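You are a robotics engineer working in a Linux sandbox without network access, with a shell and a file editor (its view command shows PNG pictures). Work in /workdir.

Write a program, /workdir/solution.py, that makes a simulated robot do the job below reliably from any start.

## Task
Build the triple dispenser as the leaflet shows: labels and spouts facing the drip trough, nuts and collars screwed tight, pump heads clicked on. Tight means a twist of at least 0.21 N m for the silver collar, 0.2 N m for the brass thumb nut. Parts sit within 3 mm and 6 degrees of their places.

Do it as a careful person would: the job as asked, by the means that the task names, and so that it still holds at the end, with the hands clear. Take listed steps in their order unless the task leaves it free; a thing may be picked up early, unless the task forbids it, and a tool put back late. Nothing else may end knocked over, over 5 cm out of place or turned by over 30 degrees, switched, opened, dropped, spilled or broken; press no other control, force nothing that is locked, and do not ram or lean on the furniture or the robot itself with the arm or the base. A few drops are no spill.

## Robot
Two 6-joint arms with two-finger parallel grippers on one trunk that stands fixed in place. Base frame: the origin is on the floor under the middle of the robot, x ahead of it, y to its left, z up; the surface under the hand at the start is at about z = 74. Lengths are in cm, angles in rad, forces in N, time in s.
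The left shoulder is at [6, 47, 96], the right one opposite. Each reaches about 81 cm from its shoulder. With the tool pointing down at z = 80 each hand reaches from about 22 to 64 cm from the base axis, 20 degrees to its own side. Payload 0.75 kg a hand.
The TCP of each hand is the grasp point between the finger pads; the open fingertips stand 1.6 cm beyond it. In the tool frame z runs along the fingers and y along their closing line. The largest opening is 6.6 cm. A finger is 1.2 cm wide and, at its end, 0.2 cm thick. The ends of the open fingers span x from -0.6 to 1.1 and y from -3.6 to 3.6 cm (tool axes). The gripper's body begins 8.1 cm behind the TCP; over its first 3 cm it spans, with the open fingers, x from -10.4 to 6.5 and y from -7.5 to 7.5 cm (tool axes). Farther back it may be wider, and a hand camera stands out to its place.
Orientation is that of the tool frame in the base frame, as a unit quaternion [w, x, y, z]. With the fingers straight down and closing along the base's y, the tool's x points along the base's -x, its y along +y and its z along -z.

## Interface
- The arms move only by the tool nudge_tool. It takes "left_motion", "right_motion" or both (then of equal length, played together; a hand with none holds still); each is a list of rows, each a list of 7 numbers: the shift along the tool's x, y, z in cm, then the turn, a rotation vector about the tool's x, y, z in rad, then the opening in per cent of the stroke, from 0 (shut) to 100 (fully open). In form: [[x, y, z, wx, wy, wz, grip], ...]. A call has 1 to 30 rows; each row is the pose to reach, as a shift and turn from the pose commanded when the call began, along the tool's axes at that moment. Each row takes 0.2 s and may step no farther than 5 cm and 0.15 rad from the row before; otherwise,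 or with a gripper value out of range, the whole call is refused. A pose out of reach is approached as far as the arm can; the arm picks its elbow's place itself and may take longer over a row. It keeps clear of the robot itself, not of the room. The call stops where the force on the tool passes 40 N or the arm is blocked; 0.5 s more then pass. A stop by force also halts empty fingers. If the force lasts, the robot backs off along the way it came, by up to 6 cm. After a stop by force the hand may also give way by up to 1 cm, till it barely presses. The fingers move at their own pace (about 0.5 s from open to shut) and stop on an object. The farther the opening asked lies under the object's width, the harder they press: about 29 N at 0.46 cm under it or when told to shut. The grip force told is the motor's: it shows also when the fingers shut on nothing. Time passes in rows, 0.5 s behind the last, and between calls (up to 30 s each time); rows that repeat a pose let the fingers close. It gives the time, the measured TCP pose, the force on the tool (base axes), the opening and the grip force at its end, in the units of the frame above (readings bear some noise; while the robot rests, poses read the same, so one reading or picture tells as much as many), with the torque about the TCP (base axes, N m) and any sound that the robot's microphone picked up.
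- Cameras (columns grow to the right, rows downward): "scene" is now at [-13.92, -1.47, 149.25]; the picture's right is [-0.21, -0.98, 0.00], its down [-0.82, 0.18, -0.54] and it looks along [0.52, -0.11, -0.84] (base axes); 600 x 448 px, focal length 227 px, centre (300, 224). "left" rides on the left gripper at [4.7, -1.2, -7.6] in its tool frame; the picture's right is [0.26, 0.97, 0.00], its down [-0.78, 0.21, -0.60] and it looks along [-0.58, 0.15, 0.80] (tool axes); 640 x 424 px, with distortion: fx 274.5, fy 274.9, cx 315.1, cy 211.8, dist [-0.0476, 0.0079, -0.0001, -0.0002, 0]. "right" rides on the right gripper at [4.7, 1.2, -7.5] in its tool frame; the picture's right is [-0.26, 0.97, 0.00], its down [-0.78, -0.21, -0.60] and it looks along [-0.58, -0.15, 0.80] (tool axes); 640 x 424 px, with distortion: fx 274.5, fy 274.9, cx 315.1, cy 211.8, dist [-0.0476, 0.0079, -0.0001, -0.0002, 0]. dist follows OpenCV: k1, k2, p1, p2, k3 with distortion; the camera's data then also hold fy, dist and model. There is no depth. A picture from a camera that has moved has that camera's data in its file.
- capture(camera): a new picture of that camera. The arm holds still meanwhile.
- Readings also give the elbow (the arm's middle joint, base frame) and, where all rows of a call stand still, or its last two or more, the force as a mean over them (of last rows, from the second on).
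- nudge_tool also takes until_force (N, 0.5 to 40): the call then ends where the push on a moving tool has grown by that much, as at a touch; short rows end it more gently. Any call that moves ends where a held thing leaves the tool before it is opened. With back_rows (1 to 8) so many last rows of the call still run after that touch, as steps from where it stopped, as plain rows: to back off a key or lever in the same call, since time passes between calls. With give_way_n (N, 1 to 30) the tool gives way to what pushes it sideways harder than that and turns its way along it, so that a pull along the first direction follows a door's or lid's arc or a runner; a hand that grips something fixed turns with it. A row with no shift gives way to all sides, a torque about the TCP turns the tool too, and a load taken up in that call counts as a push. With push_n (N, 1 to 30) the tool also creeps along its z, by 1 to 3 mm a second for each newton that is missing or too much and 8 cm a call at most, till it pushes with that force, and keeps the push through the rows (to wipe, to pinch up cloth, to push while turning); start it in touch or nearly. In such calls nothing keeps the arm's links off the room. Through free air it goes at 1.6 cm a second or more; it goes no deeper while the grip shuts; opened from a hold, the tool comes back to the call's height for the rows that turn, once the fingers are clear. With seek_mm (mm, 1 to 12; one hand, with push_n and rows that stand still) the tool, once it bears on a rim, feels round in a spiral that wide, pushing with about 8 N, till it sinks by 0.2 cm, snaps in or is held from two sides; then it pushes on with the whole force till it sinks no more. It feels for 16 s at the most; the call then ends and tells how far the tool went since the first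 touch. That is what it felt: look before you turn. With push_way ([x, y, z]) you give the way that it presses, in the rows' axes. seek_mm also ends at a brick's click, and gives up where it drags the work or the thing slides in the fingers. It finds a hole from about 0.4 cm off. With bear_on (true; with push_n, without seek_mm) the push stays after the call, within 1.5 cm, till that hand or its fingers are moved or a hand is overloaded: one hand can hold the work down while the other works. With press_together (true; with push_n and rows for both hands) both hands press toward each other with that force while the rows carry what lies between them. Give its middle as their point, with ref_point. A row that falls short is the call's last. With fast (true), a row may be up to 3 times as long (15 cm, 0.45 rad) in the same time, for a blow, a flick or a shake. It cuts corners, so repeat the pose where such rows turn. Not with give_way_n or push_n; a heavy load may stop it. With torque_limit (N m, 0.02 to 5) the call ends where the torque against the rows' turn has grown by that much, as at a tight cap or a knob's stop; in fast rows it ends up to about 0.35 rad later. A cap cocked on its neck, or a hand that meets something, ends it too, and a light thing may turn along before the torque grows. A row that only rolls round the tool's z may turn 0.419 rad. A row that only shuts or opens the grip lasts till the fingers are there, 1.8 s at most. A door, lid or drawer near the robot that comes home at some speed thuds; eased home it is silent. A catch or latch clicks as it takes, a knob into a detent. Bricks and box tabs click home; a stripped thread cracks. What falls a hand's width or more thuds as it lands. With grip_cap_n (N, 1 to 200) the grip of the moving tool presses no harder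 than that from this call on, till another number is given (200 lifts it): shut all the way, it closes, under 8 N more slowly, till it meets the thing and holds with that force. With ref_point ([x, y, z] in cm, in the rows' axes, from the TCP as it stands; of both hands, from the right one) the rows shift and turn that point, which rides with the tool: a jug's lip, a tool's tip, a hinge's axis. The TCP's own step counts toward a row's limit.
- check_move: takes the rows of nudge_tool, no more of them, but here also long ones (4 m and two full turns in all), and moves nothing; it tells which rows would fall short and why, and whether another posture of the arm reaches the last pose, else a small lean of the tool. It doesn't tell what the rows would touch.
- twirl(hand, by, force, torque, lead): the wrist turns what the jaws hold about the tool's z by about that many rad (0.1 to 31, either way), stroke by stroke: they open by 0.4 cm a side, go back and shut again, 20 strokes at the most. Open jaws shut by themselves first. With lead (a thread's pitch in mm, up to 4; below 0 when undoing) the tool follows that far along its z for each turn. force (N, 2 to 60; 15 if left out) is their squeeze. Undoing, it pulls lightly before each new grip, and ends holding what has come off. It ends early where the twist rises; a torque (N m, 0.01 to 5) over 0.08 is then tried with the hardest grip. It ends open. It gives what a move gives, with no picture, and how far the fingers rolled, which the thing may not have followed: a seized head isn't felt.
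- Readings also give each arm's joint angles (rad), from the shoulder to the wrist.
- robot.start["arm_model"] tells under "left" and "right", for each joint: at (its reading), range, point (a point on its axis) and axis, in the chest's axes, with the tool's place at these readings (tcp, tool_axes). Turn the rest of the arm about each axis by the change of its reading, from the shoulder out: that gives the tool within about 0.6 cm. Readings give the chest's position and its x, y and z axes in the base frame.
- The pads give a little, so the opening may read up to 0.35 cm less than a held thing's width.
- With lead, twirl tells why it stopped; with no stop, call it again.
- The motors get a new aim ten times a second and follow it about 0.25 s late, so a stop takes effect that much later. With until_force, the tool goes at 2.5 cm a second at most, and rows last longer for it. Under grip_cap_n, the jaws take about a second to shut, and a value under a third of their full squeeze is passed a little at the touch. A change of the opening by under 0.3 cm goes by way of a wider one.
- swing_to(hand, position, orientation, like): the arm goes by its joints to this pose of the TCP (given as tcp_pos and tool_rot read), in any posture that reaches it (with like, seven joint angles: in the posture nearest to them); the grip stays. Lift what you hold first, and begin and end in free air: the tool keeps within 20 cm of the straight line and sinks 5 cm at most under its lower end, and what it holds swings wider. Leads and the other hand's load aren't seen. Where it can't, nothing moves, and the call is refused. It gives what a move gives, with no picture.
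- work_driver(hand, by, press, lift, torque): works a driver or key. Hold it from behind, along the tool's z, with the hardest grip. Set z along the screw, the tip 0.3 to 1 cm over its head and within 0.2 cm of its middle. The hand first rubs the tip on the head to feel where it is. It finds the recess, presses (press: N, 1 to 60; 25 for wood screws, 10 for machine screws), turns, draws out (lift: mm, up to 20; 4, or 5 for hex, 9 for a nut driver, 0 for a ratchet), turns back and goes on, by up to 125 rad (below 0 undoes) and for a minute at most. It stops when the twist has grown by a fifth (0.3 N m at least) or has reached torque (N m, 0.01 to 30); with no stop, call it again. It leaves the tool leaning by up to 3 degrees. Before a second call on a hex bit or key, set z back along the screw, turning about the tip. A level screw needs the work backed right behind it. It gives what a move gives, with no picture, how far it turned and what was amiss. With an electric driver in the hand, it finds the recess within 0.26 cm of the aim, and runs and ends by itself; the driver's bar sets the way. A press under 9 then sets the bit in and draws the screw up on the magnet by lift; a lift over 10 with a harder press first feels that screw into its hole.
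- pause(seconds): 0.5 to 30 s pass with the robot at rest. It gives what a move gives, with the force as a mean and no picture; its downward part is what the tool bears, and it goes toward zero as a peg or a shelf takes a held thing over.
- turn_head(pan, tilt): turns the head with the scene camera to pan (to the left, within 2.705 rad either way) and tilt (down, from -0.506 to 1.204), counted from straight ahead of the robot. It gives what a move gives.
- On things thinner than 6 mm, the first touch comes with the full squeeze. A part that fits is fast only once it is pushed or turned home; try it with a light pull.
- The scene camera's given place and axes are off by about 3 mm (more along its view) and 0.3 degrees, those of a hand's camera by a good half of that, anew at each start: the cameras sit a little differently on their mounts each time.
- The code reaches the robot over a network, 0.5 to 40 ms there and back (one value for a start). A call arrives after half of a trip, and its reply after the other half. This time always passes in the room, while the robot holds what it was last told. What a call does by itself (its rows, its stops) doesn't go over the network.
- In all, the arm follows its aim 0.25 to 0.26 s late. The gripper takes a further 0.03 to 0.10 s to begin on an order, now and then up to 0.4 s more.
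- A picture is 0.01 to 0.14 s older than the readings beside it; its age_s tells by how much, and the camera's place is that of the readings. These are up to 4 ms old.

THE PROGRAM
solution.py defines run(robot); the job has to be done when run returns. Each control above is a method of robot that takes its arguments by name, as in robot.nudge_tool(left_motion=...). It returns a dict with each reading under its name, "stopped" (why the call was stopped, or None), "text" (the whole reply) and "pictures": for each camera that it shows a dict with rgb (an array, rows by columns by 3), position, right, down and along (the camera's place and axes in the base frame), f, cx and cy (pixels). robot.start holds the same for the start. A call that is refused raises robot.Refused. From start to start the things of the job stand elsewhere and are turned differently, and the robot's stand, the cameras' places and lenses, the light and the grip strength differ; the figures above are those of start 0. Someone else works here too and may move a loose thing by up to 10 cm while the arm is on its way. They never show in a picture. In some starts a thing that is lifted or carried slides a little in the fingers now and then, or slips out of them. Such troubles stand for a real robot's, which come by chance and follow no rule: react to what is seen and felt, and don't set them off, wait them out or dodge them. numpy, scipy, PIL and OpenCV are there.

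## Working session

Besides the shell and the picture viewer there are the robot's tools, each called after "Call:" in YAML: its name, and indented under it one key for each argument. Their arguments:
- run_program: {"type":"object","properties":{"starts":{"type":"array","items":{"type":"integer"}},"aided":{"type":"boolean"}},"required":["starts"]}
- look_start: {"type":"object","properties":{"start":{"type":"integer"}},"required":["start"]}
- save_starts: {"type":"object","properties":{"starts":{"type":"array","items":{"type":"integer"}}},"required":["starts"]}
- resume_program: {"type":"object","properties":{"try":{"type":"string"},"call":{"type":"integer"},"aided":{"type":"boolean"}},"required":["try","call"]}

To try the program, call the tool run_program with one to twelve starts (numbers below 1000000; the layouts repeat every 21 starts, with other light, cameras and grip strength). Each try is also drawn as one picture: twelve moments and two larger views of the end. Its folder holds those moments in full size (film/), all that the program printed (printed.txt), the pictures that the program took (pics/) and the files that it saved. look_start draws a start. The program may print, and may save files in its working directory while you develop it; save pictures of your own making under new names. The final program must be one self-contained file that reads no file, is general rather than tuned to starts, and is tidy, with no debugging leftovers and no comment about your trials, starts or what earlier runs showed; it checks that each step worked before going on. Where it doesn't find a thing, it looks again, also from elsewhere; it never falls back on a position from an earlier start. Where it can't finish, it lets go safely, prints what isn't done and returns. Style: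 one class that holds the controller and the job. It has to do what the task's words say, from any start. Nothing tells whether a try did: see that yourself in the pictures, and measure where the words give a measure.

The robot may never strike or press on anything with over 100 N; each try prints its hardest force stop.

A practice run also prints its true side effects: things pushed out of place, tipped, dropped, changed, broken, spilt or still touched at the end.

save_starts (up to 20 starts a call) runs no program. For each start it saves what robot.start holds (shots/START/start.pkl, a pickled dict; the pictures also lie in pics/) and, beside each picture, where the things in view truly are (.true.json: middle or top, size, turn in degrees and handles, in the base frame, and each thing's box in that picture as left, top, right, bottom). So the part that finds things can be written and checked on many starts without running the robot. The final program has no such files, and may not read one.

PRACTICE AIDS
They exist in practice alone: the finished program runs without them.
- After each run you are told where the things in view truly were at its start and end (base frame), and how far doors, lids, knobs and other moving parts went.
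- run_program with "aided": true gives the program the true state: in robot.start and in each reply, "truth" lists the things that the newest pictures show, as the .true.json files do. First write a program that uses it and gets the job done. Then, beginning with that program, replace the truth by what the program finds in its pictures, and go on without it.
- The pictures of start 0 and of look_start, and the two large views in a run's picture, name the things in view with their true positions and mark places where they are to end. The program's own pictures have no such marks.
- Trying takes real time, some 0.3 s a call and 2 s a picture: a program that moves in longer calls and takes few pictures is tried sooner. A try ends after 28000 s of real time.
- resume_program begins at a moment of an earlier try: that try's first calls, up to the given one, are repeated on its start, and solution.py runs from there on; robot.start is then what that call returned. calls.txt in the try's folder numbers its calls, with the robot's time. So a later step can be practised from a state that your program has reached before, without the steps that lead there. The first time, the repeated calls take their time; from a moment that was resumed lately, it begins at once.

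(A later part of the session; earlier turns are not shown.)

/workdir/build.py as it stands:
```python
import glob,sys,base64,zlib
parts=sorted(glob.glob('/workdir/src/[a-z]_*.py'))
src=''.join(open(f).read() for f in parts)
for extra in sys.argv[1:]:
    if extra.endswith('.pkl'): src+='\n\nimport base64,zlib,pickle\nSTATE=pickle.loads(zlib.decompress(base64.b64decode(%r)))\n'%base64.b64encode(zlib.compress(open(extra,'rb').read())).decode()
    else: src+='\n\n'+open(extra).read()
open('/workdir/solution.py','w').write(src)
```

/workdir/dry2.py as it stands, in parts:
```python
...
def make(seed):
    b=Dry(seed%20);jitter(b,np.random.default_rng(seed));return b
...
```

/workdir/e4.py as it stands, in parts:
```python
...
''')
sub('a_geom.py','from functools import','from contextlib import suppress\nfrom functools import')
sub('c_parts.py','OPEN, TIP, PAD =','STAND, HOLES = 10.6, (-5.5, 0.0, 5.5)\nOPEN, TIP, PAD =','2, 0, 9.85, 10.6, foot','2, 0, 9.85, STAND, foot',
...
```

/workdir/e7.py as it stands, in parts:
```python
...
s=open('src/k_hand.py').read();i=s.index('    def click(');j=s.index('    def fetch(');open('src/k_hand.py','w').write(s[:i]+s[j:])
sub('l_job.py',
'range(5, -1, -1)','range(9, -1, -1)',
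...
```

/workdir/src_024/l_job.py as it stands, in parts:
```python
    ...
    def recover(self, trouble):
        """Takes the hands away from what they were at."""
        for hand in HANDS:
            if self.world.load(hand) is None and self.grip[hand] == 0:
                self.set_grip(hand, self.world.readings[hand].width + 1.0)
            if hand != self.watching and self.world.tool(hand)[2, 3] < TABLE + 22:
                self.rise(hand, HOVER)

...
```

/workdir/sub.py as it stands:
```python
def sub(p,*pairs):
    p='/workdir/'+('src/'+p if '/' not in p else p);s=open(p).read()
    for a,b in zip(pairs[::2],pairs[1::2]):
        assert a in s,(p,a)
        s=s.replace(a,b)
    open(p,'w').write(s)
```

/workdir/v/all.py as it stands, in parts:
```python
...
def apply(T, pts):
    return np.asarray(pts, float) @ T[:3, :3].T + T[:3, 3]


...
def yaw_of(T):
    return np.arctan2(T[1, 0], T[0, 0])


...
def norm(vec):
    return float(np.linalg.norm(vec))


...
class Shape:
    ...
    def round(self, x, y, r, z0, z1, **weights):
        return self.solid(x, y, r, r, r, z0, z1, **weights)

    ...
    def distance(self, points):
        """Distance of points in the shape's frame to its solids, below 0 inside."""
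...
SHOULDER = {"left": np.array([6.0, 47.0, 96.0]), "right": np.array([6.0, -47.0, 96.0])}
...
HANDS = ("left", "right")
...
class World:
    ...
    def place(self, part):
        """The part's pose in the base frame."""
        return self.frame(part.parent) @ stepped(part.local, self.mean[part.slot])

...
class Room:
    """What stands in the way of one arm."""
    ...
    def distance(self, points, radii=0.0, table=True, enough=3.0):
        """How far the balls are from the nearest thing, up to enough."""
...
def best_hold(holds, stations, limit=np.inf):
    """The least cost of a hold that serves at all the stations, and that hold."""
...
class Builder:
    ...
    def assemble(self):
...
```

```bash
cd /workdir; cat src/i_ctrl.py
```

```text
# ------------------------------------------------------------------ the controller and the job

class Trouble(Exception):
    """A step did not work."""


def pitched(x, y, z, pitch=0.0, yaw=0.0):
    """A tool pose with the fingers down, pitched forward and then turned."""
    return pose((x, y, z), turn((0, 0, yaw)) @ turn((0, -pitch, 0)) @ DOWN)


def parked(hand):
    return pitched(27, 51 * side_of(hand), 106, 0.0, -0.26 * side_of(hand))


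SWEEP = ((27, 18, -0.1), (50, 21, 0.0), (52, 43, 0.0), (39, 45, -0.1), (27, 43, -0.1))
SMALLEST = np.array([0.0015, 0.003, 0.003, 0.0012, 0.0012, 0.002])
AIMS = ((0, 0, 0), (0, 0, 0), (0, 0, 1), (0, 0, -1), (1, 0, 0), (-1, 0, 0), (0, 1, 0), (0, -1, 0))
TOUCH, ROLL, TIGHT = 4.5, 2.75, (0.27, 0.22)


class Builder:
    """Moves the arms, keeps track of the parts and builds the dispenser."""

    def __init__(self, robot):
        self.robot, self.world = robot, World()
        self.aim, self.grip, self.view = {}, {hand: 100.0 for hand in HANDS}, None
        self.learned = {hand: np.zeros((2, 6)) for hand in HANDS}
        self.ways = {hand: np.zeros(6) for hand in HANDS}
        self.adrift, self.lost, self.snapped = set(HANDS), [], False
        self.rack = self.stand_at = self.watching = None
        self.take(robot.start)

    # -------------------------------------------------------------- talking to the robot

    def take(self, reply):
        for hand in HANDS:
            self.world.note(hand, Reading(hand, reply))
        return self.listen(reply)

    def listen(self, reply):
        """Keeps track of whether the last click was that of a part snapping on, not off."""
        sounds = re.findall("snap|pop", "".join(re.findall("^heard.*", reply.get("text", ""), re.MULTILINE)))
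        self.snapped = sounds[-1] == "snap" if sounds else self.snapped
        return reply

    def joints(self, hand):
        return self.world.readings[hand].joints

    def command(self, hand, q, way):
        """The command that brings to q joints that move this way (+1, -1) or rest (0)."""
        steady, friction = lag_of(q)
        forth, back = self.learned[hand]
        return np.clip(q + steady + (forth + back) / 2 + way * np.maximum(friction + (forth - back) / 2, 0), *STOPS)

    def anchor(self, hand):
        """Makes the commanded pose exactly known again, in free air."""
        self.ways[hand] = np.zeros(6)
        q = self.command(hand, self.joints(hand), 0)
        T = tool_at(hand, q)
        like = np.insert(q * (-1, 1, 1, -1, 1, -1) if hand == "left" else q, 2, 0.0)
        try:
            self.take(self.robot.swing_to(hand=hand, position=T[:3, 3].tolist(), like=like.tolist(),
                                          orientation=np.roll(Rotation.from_matrix(T[:3, :3]).as_quat(), 1).tolist()))
            self.aim[hand] = T
            self.adrift.discard(hand)
        except self.robot.Refused:
            self.aim.setdefault(hand, self.world.readings[hand].pose)

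    def send(self, hand, steps, **options):
        """Plays steps from the commanded pose; notices a lost load and a stop that was not asked for."""
        rows = [[*map(float, step), self.grip[hand]] for step in steps]
        aims = [self.aim[hand] @ pose(step[:3], turn(step[3:])) for step in [np.zeros(6)] + list(steps)]
        reply = self.take(self.robot.nudge_tool(**{hand + "_motion": rows}, **options))
        stopped, part, q = reply["stopped"] or "", self.world.load(hand), self.joints(hand)
        self.aim[hand] = aims[-1]
        if stopped:
            self.adrift.add(hand)
            self.ways[hand] = np.zeros(6)
            self.aim[hand] = nearest_on(aims, tool_at(hand, q)) if "row's line" in stopped else tool_at(hand, q + lag_of(q)[0])
        if part is not None and ("left the tool" in stopped or self.world.readings[hand].width < part.grip.width - 0.55):
            self.lose(part)
            raise Trouble(f"the {part.name} slipped from the fingers")
        if stopped and not options:
            raise Trouble(f"the {hand} arm was {stopped}")
        return reply

    def play(self, hand, aims, **options):
        """Commands the poses one after the other, with more rows where a step is too long."""
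        poses, last = [], self.aim[hand]
        for T in aims:
            step = gap(last, T)
            count = int(max(norm(step[:3]) / 4.8, norm(step[3:]) / 0.14)) + 1
            poses += [stepped(last, step * (k + 1) / count) for k in range(count)]
            last = T
        for first in range(0, len(poses), 30):
            back = inv(self.aim[hand])
            reply = self.send(hand, [gap(np.eye(4), back @ T) for T in poses[first:first + 30]], **options)
            if reply["stopped"]:
                break
        return reply

    def roll(self, hand, to, pace=0.41, **options):
        """Turns the last joint alone toward an angle, by pace a row."""
        angle = np.clip(to - self.joints(hand)[5], -29.9 * pace, 29.9 * pace)
        angles = np.linspace(0, angle, int(abs(angle) / pace) + 2)[1:]
        return self.send(hand, np.outer(angles, np.eye(6)[5]), **options)["stopped"] or ""

    def relax(self, hand):
        """Takes the push off the tool where it stands."""
        self.ways[hand] = np.zeros(6)
        self.drive(hand, [self.joints(hand)], False, until_force=38)

    def set_grip(self, hand, width, force=200):
        self.grip[hand] = float(np.clip(100 * width / OPEN, 0, 100))
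        self.play(hand, [self.aim[hand]] * 3, grip_cap_n=force)
        return self.world.readings[hand].width

    def capture(self, camera):
        return self.world.view(self.listen(self.robot.capture(camera=camera))["pictures"][camera], camera)

    def lose(self, part):
        """Notes that a part has to be sought; a lost load is first thought to be under the hand."""
        world = self.world
        part = part.parent if part.parent in world.named("stand") else part
        T, seat = world.place(part), part.seat
        if part.parent in HANDS or part.kind.fall_of(T):
            part.dropped = bool(part.kind.falls)
        if part.parent in HANDS:
            if seat is not None and norm(gap(T, self.seat_of(seat))[:2]) < 0.6:
                world.put(part, self.goal_for(part, self.seat_of(seat), seat.thread) @ part.local, seat.parent)
            elif norm(gap(T, part.origin[0])[:2]) < 1.0:
                world.put(part, *part.origin)
            else:
                world.put(part, standing(*apply(T, part.shape.middle)[:2], yaw_of(T)))
        if part not in self.lost:
            self.lost.append(part)

    # -------------------------------------------------------------- moving

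    def drive(self, hand, targets, learn=True, **options):
        """Takes the joints through the targets, leading each by its sag and friction."""
        q, aims, ways = self.joints(hand), [], np.sign(self.ways[hand]) / 2
        for target in targets:
            moves = np.abs(target - q) > SMALLEST
            ways = np.where(moves, np.sign(target - q), ways)
            q = np.where(moves, target, q)
            aims.append(tool_at(hand, self.command(hand, q, ways)))
        self.ways[hand] = ways
        reply = self.play(hand, aims, **options)
        if learn and not reply["stopped"] and self.world.readings[hand].force[2] < TOUCH:
            short = q - self.joints(hand)
            if np.abs(short).max() > 0.025:
                self.adrift.add(hand)
            else:
                short = np.clip(short, -0.01, 0.01) * (0.4, 0.5, 0.5, 0.25, 0.25, 0.25)
                self.learned[hand] = np.clip(self.learned[hand] + short * [ways == 1, ways == -1], -0.015, 0.015)
        return reply

    def follow(self, hand, tools, speed, learn=True, **options):
        """Moves the tool through true poses, easing in and out; speed in cm a row."""
        reads = [self.world.readings[hand].pose] + [self.world.as_read(hand, T) for T in tools]
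        steps = [gap(a, b) for a, b in zip(reads, reads[1:])]
        marks = np.r_[0, np.cumsum([max(norm(s[:3]), 30 * norm(s[3:]), 1e-6) for s in steps])]
        ramp_rows = 3 if speed > 1 else 1
        count = int(np.ceil(marks[-1] / speed)) + ramp_rows - 1
        pace = np.minimum(np.minimum(np.arange(1, count + 1), np.arange(count, 0, -1) * 0.7) / ramp_rows, 1)
        targets = []
        for at in np.cumsum(pace) / pace.sum() * marks[-1]:
            k = min(np.searchsorted(marks, at - 1e-9) - 1, len(steps) - 1)
            T = stepped(reads[k], steps[k] * (at - marks[k]) / (marks[k + 1] - marks[k]))
            targets.append(joints_for(hand, within_reach(hand, T)))
        return self.drive(hand, targets, learn, **options)

    def route(self, hand, goal):
        """The lowest way to a true pose that keeps clear of everything, and how much room it lacks."""
        part = self.world.load(hand)
        load = None if part is None else apply(part.local, part.shape.skin)
        width = max(self.world.readings[hand].width, self.grip[hand] * OPEN / 100)
        room, best = Room(self.world, hand), (np.inf, None)
        arm = Room(self.world, hand, self.world.parts + [BODY], self.world.arm(other(hand)))
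        for tools in routes(hand, within_reach(hand, self.world.tool(hand)), goal):
            free = np.minimum(*room.clearance(tools, width, load))
            steps = np.arange(len(tools))
            wanted = np.minimum(np.minimum(free[0] - 0.2 + 0.5 * steps, free[-1] - 0.2 + 0.5 * steps[::-1]), 2.3)
            apart = np.minimum(*arm.clearance(tools, width, load, False))
            lack = max((wanted - free).max(), 4 * (min(apart[0] - 0.2, 2.8) - apart.min()))
            best = min(best, (lack, tools), key=lambda option: option[0])
            if lack <= 0:
                break
        return best

    def travel(self, hand, goal):
        """Takes the tool to a true pose; the other arm is parked if it is in the way."""
        if hand in self.adrift:
            self.anchor(hand)
        if hand == self.watching:
            self.watching = None
        lack, tools = self.route(hand, goal)
        if lack > 0 and side_of(hand) * self.world.tool(other(hand))[1, 3] > -44:
            self.park(other(hand))
            lack, tools = self.route(hand, goal)
        if lack > 1.5:
            raise Trouble(f"the {hand} arm has no free way")
        self.follow(hand, tools[1:], 3.6)
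        if hand in self.adrift:
            self.anchor(hand)
            self.follow(hand, [goal], 1.0)
        if self.world.load(hand) is not None:
            self.jolt(self.world.load(hand))

    def park(self, hand):
        self.watching = None
        lack, tools = self.route(hand, parked(hand))
        if lack > 3:
            raise Trouble(f"the {hand} arm has no free way back")
        self.follow(hand, tools[1:], 3.6)

    def rise(self, hand, height=HOVER, speed=0.8):
        """Lifts the tool straight up."""
        now = self.world.tool(hand)
        self.follow(hand, [shifted(now, UP * up) for up in np.linspace(0, height, 5)[1:]], speed)

    def guard(self, hand):
        """A change of the force that the joints' friction does not reach in the arm's posture."""
        return float(np.interp(self.joints(hand)[2] - CRANK, (0.6, 1.6), (25, 14)))

    def sink(self, hand, tools, speed, press=0.0, learn=True):
        """Moves through true poses; tells whether the tool came to bear on something, and then eases off."""
        stopped = self.follow(hand, tools, speed, learn, until_force=min(self.guard(hand) + press, 38))["stopped"]
        touched = bool(stopped) or self.world.readings[hand].force[2] > TOUCH
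        if touched:
            self.relax(hand)
        return touched

    def trim(self, hand, goal, point, within=0.07):
        """Brings a point of the tool over its place at the goal pose, and turns the tool right, by the wrist."""
        for _ in range(4):
            now, q = self.world.tool(hand), self.joints(hand)
            miss = np.r_[(apply(goal, point) - apply(now, point))[:2], gap(now, goal)[5]]
            if norm(miss[:2]) < within and abs(miss[2]) < max(0.007, within / 12):
                break
            change = np.linalg.solve(jacobian(hand, q, apply(tool_at(hand, q), point))[[0, 1, 5], 3:], miss)
            change = np.r_[0, 0, 0, np.clip(change, -0.05, 0.05)]
            run_up = -0.008 * np.sign(change) * (np.abs(change) > SMALLEST) * (np.abs(change) < 0.007)
            self.drive(hand, [q + run_up] * 2 * bool(run_up.any()) + [q + change])

    def settle(self, hand, goal, point, within=0.07):
        """Brings the tool to a goal close by, exactly over it and about at its height."""
        for _ in range(3):
            miss = gap(self.world.tool(hand), goal)
            if abs(miss[2]) < 0.2 and norm(miss[3:5]) < 0.025 and norm(miss[:2]) < 0.4:
                break
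            if hand in self.adrift:
                self.anchor(hand)
            if self.sink(hand, [goal], 0.4):
                goal = shifted(goal, 0.12 * UP)
                self.rise(hand, 0.3, 0.4)
                self.trim(hand, goal, point, within)
        self.trim(hand, goal, point, within)
```

```bash
cd /workdir; cat src/j_see.py
```

```text
    # -------------------------------------------------------------- looking

    @staticmethod
    def eyeing(hand, spot, distance, pitch, yaw):
        """The tool pose from which a hand's camera has a spot in the free part of its picture, and the camera's place."""
        eye = np.array([4.72, -1.24 * side_of(hand), -7.58])
        rot = pitched(0, 0, 0, pitch, yaw)[:3, :3]
        T = pose(spot - rot @ (eye + distance * np.array([-0.28, 0.08 * side_of(hand), 0.957])), rot)
        return T, apply(T, eye)

    def free_hands(self):
        return [hand for hand in HANDS if self.world.load(hand) is None]

    def viewpoint(self, spot, distance, normals=(UP,), part=None):
        """A hand and a tool pose whose camera has a free view of a spot, from the side of one of the normals."""
        options = []
        for hand in self.free_hands():
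            for yaw in np.radians(np.arange(-180, 180, 20)):
                for pitch in np.radians(np.arange(-20, 41, 15)):
                    T, eye = self.eyeing(hand, spot, distance, pitch, yaw)
                    facing = max(normal @ (eye - spot) / distance for normal in normals)
                    if facing > 0.3:
                        cost = 4 * (1 - facing) + strain(hand, T, 59.5)
                        options.append((cost, (cost, hand, T, eye)))

        def cost_of(option):
            cost, hand, T, eye = option
            line = spot + np.outer(np.linspace(0.12, 1, 25), eye - spot)
            hidden = Room(self.world, hand, [part]).distance(line, table=False).min() < 0.8
            return cost + 3 * hidden if np.min(Room(self.world, hand).clearance([T], OPEN)) > 2.5 else np.inf

        chosen = cheapest(options, cost_of)[1]
        return None if chosen is None else chosen[1:3]

    def watch(self, hand, spot, busy):
        """Sets a hand's camera on a spot from the side, clear of the other hand at its pose busy."""
        room, self.watching = Room(self.world, hand, extra=[(SWEPT, busy)]), None
        options = [(0.12 * (distance - 30) + 3 * abs(pitch - 0.8) + 1.5 * abs(yaw - 1.05),
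                    self.eyeing(hand, spot, distance, pitch, -side_of(hand) * yaw)[0])
                   for distance in (30, 34, 38, 43) for pitch in (0.8, 0.6, 0.4) for yaw in (1.05, 1.3, 0.8, 1.9)]
        now = self.world.tool(hand)
        options += [(cost - 0.8, now) for cost, T in options if norm(gap(now, T) * (1, 1, 1, 25, 25, 25)) < 7.5]
        for _, T in sorted(options, key=lambda option: option[0]):
            if (T is now or strain(hand, T, 59.5) < 1.5) and np.min(room.clearance([T], OPEN)) > 2.9:
                if T is not now:
                    if self.route(hand, T)[0] > 0:
                        continue
                    self.grip[hand] = 100.0
                    self.travel(hand, T)
                self.watching = hand
                return

    def look_from(self, hand, T):
        self.grip[hand] = 100.0
        self.travel(hand, T)
        return self.capture(hand)

    def survey(self):
        """Finds the table and the rack, learns the errors of both arms, and gives views of the whole table."""
        world = self.world
        for hand in HANDS:
            self.anchor(hand)
            self.follow(hand, [parked(hand)], 3.6)
            world.learn_mount(self.robot.capture(camera=hand)["pictures"][hand], hand)
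        self.take(self.robot.turn_head(pan=0.0, tilt=0.9))
        scene = self.capture("scene")
        world.table = table_outline(scene)
        for name, area in (("rack", WHOLE_TABLE), ("leaflet", (60, 92, -35, 35))):
            found = Search(world, [scene], area).find(KINDS[name])
            if not found:
                raise Trouble(f"the {name} is not to be seen")
            world.add(KINDS[name], found[0][1])
        rack, views = world.parts[0], [scene]
        self.rack = rack
        world.observe(scene, world.parts)
        for hand in HANDS:
            side = side_of(hand)
            view = self.look_from(hand, pitched(world.place(rack)[0, 3] - 9, 15 * side, 103, 0.0, -0.26 * side))
            world.observe(view, [rack], world.register(view, [rack], 0.13))
            views += [view] + self.sweep(hand, world.parts)
        return views

    def sweep(self, hand, parts, shift=0.0):
        """Views from all over one hand's half of the table."""
        views, side = [], side_of(hand)
        for x, y, pitch in SWEEP:
            views.append(self.look_from(hand, pitched(x, (y + shift) * side, 103, pitch, -0.26 * side)))
            self.world.observe(views[-1], parts, self.world.register(views[-1], parts))
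        return views

    def take_stock(self, views):
        """Adds the missing things that the views show; gives the names of those not found, and doubtful finds."""
        world, doubtful = self.world, []
        for stock in STOCK:
            for view in views:
                world.aim(view)
            search = Search(world, views)
            for name in stock:
                missing = stock[name] - len(world.named(name))
                rest = pose(1.4 * UP * (name == "bar"))
                for score, T in search.find(KINDS[name], missing, [rest])[:missing] if missing else ():
                    if score < 1:
                        doubtful += [(Part(KINDS[name], None), T)] * bool(score > 0.3)
                        continue
                    new = [world.add(KINDS[name], T)]
                    if name == "stand":
                        new += [world.add(KINDS["pump"], T @ pose((x, 0, STAND - FLANGE)), new[0], SEATED) for x in HOLES]
                    if name == "bar":
                        new.append(world.add(KINDS["rest"], T @ inv(rest)))
                    for part in new:
                        search.leave_out(part.shape, world.place(part))
            for view in views:
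                world.observe(view, world.parts, world.register(view, world.parts) if stock is STOCK[0] else ())
        for view in views:
            world.aim(view)
            world.read_labels(view)
        return [name for stock in STOCK for name in stock if len(world.named(name)) < stock[name]], doubtful

    def jolt(self, part, share=1.0):
        """Allows for a load's slide and swing between the pads, and for its spin where they hold it by something round."""
        T = self.world.place(part) @ pose(part.grip.spot)
        self.world.loosen(part, share * np.array([0.08, 0.01, 0.14, 0.004, 0.04, 0.004]), pose(T[:3, 3], self.world.tool(part.parent)[:3, :3]))
        self.world.loosen(part, (0, 0, 0, 0, 0, share * 0.08 * (len(part.grip.ways) > 2)), T)

    def look(self, hand, part=None):
        """Fits what a hand's camera shows, loads included; tells whether a part is where it is thought to be."""
        world = self.world
        view = self.view = self.capture(hand)
        held = [thing for thing in world.parts if thing.parent in HANDS]
        family = [] if part is None else world.family(part)
        standing_parts = [thing for thing in world.parts if thing not in held + self.lost]
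        hints = dict(world.register(view, standing_parts, 0.025))
        there = True
        if part is not None:
            T = hints.get(part, world.place(part))
            seems = T @ inv(world.place(part))
            edges = [outline(view, kin.shape, seems @ world.place(kin), world.blockers(view, kin)) for kin in family]
            score, at = slide(view, part.kind, T, 1.0, 0.12, [np.concatenate(column) for column in zip(*edges)])
            there = score > 0.35
            for kin in family:
                hints[kin] = at @ inv(world.place(part)) @ world.place(kin)
        for thing in held:
            self.jolt(thing, 0.08)
            score, seems = world.probe(view, thing)
            if score > 0.3:
                hints[thing] = seems
        parts = [thing for thing in standing_parts + held if there or thing not in family]
        found = world.observe(view, parts, [hint for hint in hints.items() if hint[0] in parts])
        if part is None:
            return True
        faint = part.kind.paint == "white" or part.kind.fall_of(world.place(part))
        return there and max(found.get(kin, (0,))[0] for kin in family) > (0.2 if faint else 0.3)

    def check(self, hand, part):
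        """Makes sure with a hand's camera that a part is where it is thought to be."""
        if not self.look(hand, part):
            self.lose(part)
            raise Trouble(f"the {part.name} is not where it should be")

    def views_of(self, part, T, distances):
        """Views of a lost part at T, from above and then from the side, or into an end if it lies."""
        world, views, spot = self.world, [], apply(T, part.shape.middle)
        others = [thing for thing in world.parts if thing not in world.family(part)]
        ways = [T[:3, 2], -T[:3, 2]] if abs(T[2, 2]) < 0.9 else [np.array([0, -np.sign(spot[1]), 0])]
        for distance, normals in zip(distances, ([UP], [0.85 * UP + 0.53 * way for way in ways])):
            where = self.viewpoint(spot, distance, normals, part)
            if where is not None:
                views.append(self.look_from(*where))
                world.observe(views[-1], others, world.register(views[-1], others, 0.025))
        return views

    def sightings(self, part, views, spot=None, reach=0.0):
        """Likely (score, pose) of a lost part around a spot or anywhere, best first."""
        area = WHOLE_TABLE if spot is None else (spot[0] - reach, spot[0] + reach, spot[1] - reach, spot[1] + reach)
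        rests = [pose()] + [pose(1.4 * UP)] * (part.name == "bar") + [fall.rest for fall in part.kind.falls if part.dropped]
        return Search(self.world, views, area, self.world.family(part)).find(part.kind, 1, rests)

    def seek(self, part):
        """Finds a lost part again: where it should be, then nearby, then all over the table."""
        world, spot = self.world, self.world.place(part)[:3, 3]
        others, size = [thing for thing in world.parts if thing not in world.family(part)], part.kind.size
        views = self.views_of(part, world.place(part), (34, 28))
        score, T = Search(world, views, without=world.family(part)).confirm(part.kind, world.place(part), 0.12)
        if score > 0.55 and (part.parent is not None or not part.dropped):
            return self.regain(part, T, part.parent, views)
        best = 0.0, None, None
        for hand in [None] + sorted(self.free_hands(), key=lambda hand: -side_of(hand) * spot[1]):
            if hand is not None:
                views += self.sweep(hand, others)
            for score, T in self.sightings(part, views, None if hand else spot, 13 + size)[:2]:
                closer = self.views_of(part, T, [14 + 1.5 * size] * 2) if score > 0.25 and (score < 1 or part.dropped) else []
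                if closer:
                    score, T = (self.sightings(part, closer, apply(T, part.shape.middle), 5 + size) + [(0, T)])[0]
                if score > 1:
                    return self.regain(part, T, None, views + closer)
                if closer and score > max(best[0], 0.7 if T[2, 2] > 0.9 else 0.5):
                    best = score, T, views + closer
        if best[0]:
            return self.regain(part, best[1], None, best[2])
        part.dropped = bool(part.kind.falls)
        raise Trouble(f"the {part.name} is not to be found")

    def regain(self, part, T, parent, views):
        world = self.world
        world.put(part, T, parent, FALLEN if part.kind.fall_of(T) else STANDING)
        self.lost.remove(part)
        part.dropped = False
        with world.looking_back():
            world.observe(views[-1], [thing for thing in world.parts if thing not in self.lost])
        if parent is None:
            part.faces[:] = 0
            for view in views:
                world.read_labels(view)

    def label_known(self, bottle):
        """Looks at a bottle's sides till the label's is known, and makes that side its front."""
        world = self.world
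        for looks in range(3):
            first, second = np.sort(bottle.faces)[:1:-1]
            if (first > 0.4 and first > second + 0.4) or (first > -0.2 and second < -0.3):
                side = int(bottle.faces.argmax())
                bottle.local, bottle.faces = spins(bottle.local, 4)[side], np.array([3.0, -1, -1, -1])
                return True
            T = world.place(bottle)
            normals = [-side[:3, 1] for side, seen in zip(spins(T, 4), bottle.faces) if seen > min(-0.3, second - 0.01)]
            where = self.viewpoint(apply(T, (0, 0, 4.5)), 22 + 4 * looks, normals, bottle)
            if where is None or looks == 2:
                return False
            self.grip[where[0]] = 100.0
            self.travel(*where)
            self.check(where[0], bottle)
            world.read_labels(self.view)
```

```bash
cd /workdir; cat > t83.py <<'E'
from dry2 import *
seed=int(sys.argv[1])
b=make(seed)
try: b.assemble()
except Trouble as e:
    tb=sys.exc_info()[2]
    while tb.tb_next: 
        tb=tb.tb_next
        if tb.tb_frame.f_code.co_name=='put_by': L=tb.tb_frame.f_locals
    p=L['part'];W=b.world
    print(seed,e,p.name,W.place(p)[:3,3].round(1),'hands',L['hands'],'spots',len(L['spots']),'first',np.min(L['first']).round(2),'later',np.min(L['later']).round(2),'plans',len(L['plans']))
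    for h in HANDS: print(h,best_hold([x for x in L['holds'] if x.hand==h],[L['source']])[0], round(norm(W.place(p)[:2,3]-SHOULDER[h][:2]),1))
    for q in W.parts:
        if q is not p and q.parent is None:
            d=Room(W,None,W.parts,[(q.shape,W.place(q))]).distance(apply(W.place(p),p.shape.skin),table=False,enough=12).min()
            if d<10: print('  ',q.name,W.place(q)[:2,3].round(1),round(np.degrees(yaw_of(W.place(q)))),round(d,1))
    print(' '.join(b.out))
E
export OMP_NUM_THREADS=1; (python3 t83.py 30; python3 t83.py 73) > v/x1.txt 2>&1 & (python3 t83.py 51; python3 t83.py 90) > v/x2.txt 2>&1; wait; cat v/x1.txt v/x2.txt; tail -3 v/dry2.txt
```

```text
30 there is no way to move the collar collar [27.6 -7.4 74. ] hands ['left', 'right'] spots 478 first inf later 0.0 plans 0
left inf 58.5
right inf 45.1
   rack [37.2 -6.9] 90 1
trou:r0>[37,-55] head:r0>[47,-28] rack:r0 trou:r0 grid:r0 sham:r21 P cond:l21 P body:l7 P slee:l0>[27,12] slee:r14 P slee:l0 P bar:l21 bar:l35>[50,10] bar:l14 P nut:l0 P>[28,9] nut:r7 P nut:l7 pump:r0 pump:r0 pump:r7 coll:r0 P coll:r0 P
73 there is no way to move the bar bar [61.3 -4.2 75.4] hands ['right'] spots 615 first 4.32 later 0.0 plans 0
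left inf 75.4
right 4.3201425938120455 70.0
   stand [ 58.4 -30.2] 78 3
   rest [61.3 -4.2] -83 0
   collar [ 67.6 -27.9] -101 8
   leaflet [71.   1.3] -87 6
   nut [50.4 18.3] 54 9
grid:r0>[42,-53] trou:l0>[32,25] head:r0>[55,-56] head:r0>[38,-33] rack:r7 trou:l7 P grid:r0 P body:l35 P>[50,-3] body:r14 P cond:l28 P sham:l21 P slee:l0>[32,10] slee:r14 P slee:l0 P
51 there is no way to move the head head [27.7 -7.  74. ] hands ['left', 'right'] spots 375 first inf later 0.0 plans 0
left inf 58.2
right inf 45.6
   rack [37.2 -6.9] 90 2
trou:l0>[27,24] head:r0>[42,-30] head:r7>[32,-50] coll:r0>[30,-28] rack:l14 trou:l14 P grid:r0 P sham:l35 P cond:l21 body:l7 P slee:l0>[28,12] slee:r14 P slee:l0 P bar:l28>[53,12] bar:l14 P nut:l0 P>[28,10] nut:r7 P nut:l0 pump:r0 pump:r7 pump:r14 coll:r0 P stan:r0 coll:r28>[52,-18] coll:r0 P coll:r14 head:r7 head:r0 P
90 there is no way to move the collar collar [27.4 -3.9 74. ] hands ['left', 'right'] spots 483 first inf later 0.0 plans 0
left inf 55.2
right inf 48.1
   rack [37.2 -6.9] 90 1
sham:l0>[38,20] trou:r0>[62,-53] rack:r7 trou:r0 grid:r0 sham:l35 P cond:l21 body:l7 P slee:l0>[28,12] slee:r14 P slee:l0 P bar:r21^ bar:r28^ bar:r35^>[53,-15] bar:r0 P nut:l0 P>[28,9] nut:r7 P nut:l7 pump:r0 pump:r0 pump:r7 coll:r0 coll:r7 P
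96 ok 0 1135s cpu 29
97 ok 0 1215s cpu 38
98 ok 0 1187s cpu 34
```

```bash
cd /workdir; python3 build.py; cat > unused.py <<'E'
import ast,re,collections
src=open('solution.py').read();t=ast.parse(src)
use=collections.Counter()
for n in ast.walk(t):
    if isinstance(n,ast.Name) and isinstance(n.ctx,ast.Load): use[n.id]+=1
    if isinstance(n,ast.Attribute) and isinstance(n.ctx,ast.Load): use[n.attr]+=1
for n in ast.walk(t):
    if isinstance(n,(ast.FunctionDef,ast.ClassDef)) and not use[n.name] and not n.name.startswith('__'): print('def',n.name)
    if isinstance(n,(ast.Import,ast.ImportFrom)):
        for a in n.names:
            if not use[a.asname or a.name]: print('import',a.name)
    if isinstance(n,ast.Attribute) and isinstance(n.ctx,ast.Store) and not use[n.attr]: print('attr',n.attr,n.lineno)
for n in t.body:
    if isinstance(n,ast.Assign):
        for x in ast.walk(n):
            if isinstance(x,ast.Name) and isinstance(x.ctx,ast.Store) and not use[x.id]: print('const',x.id)
for f in ast.walk(t):
    if isinstance(f,ast.FunctionDef):
        st={x.id for x in ast.walk(f) if isinstance(x,ast.Name) and isinstance(x.ctx,ast.Store)}|{a.arg for a in f.args.args}
        ld={x.id for x in ast.walk(f) if isinstance(x,ast.Name) and isinstance(x.ctx,ast.Load)}
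        for v in st-ld-{'_','self'}: print('local',f.name,v)
        # parameters with defaults never passed
print('lines',src.count('\n'),'max',max(map(len,src.splitlines())),'prints',len(re.findall(r'print\(',src)),'open',re.findall(r'open\(|truth|pickle|TODO|start \d',src))
print([l.strip() for l in src.splitlines() if '#' in l and '-----' not in l])
E
python3 unused.py; head -30 solution.py; tail -5 solution.py
```

```text
def run
local recover trouble
lines 2568 max 155 prints 2 open []
["# The rack's frame has x along the row of bottles and the trough on its -y side."]
import re
from contextlib import contextmanager, suppress
from functools import cache, cached_property, lru_cache
from itertools import product

import cv2
import numpy as np
from scipy import ndimage
from scipy.linalg import block_diag
from scipy.spatial.distance import cdist
from scipy.spatial.transform import Rotation

TABLE = 74.0
UP = np.array([0.0, 0.0, 1.0])
DOWN = np.diag([-1.0, 1.0, -1.0])


# ------------------------------------------------------------------ poses

def turn(vec):
    """Rotation matrix of a rotation vector."""
    return cv2.Rodrigues(np.asarray(vec, float))[0]


def turn_of(rot):
    """Rotation vector of a rotation matrix."""
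    return Rotation.from_matrix(rot).as_rotvec()


def pose(pos=(0, 0, 0), rot=None):
        print("Not fitted: " + ", ".join(undone) if undone else "The dispenser is built.")


def run(robot):
    Builder(robot).work()
```

```bash
cd /workdir; python3 - <<'E'
from sub import sub
sub('l_job.py','''        """Takes the hands away from what they were at."""
''','''        """Tells of a trouble and takes the hands away from what they were at."""
        print(f"Trouble: {trouble}.")
''')
sub('a_geom.py','import re\n','''"""Builds the triple dispenser with two arms and their cameras.

Every part is known as a solid shape. The shapes are sought in the pictures, and a filter keeps their poses
together with the errors of the arms and cameras. Each part is gripped in a way planned for its seat, held
over the seat by what both hand cameras show, and felt in. Lengths are in cm, angles in rad.
"""

import re
''')
E
grep -n "recover" exp/dev.py; python3 build.py; python3 -c "import solution"
```

```text
96:    def recover(s,t): s.say('TROUBLE',t);s.short.append(f'<{t}>');super().recover(t)
```

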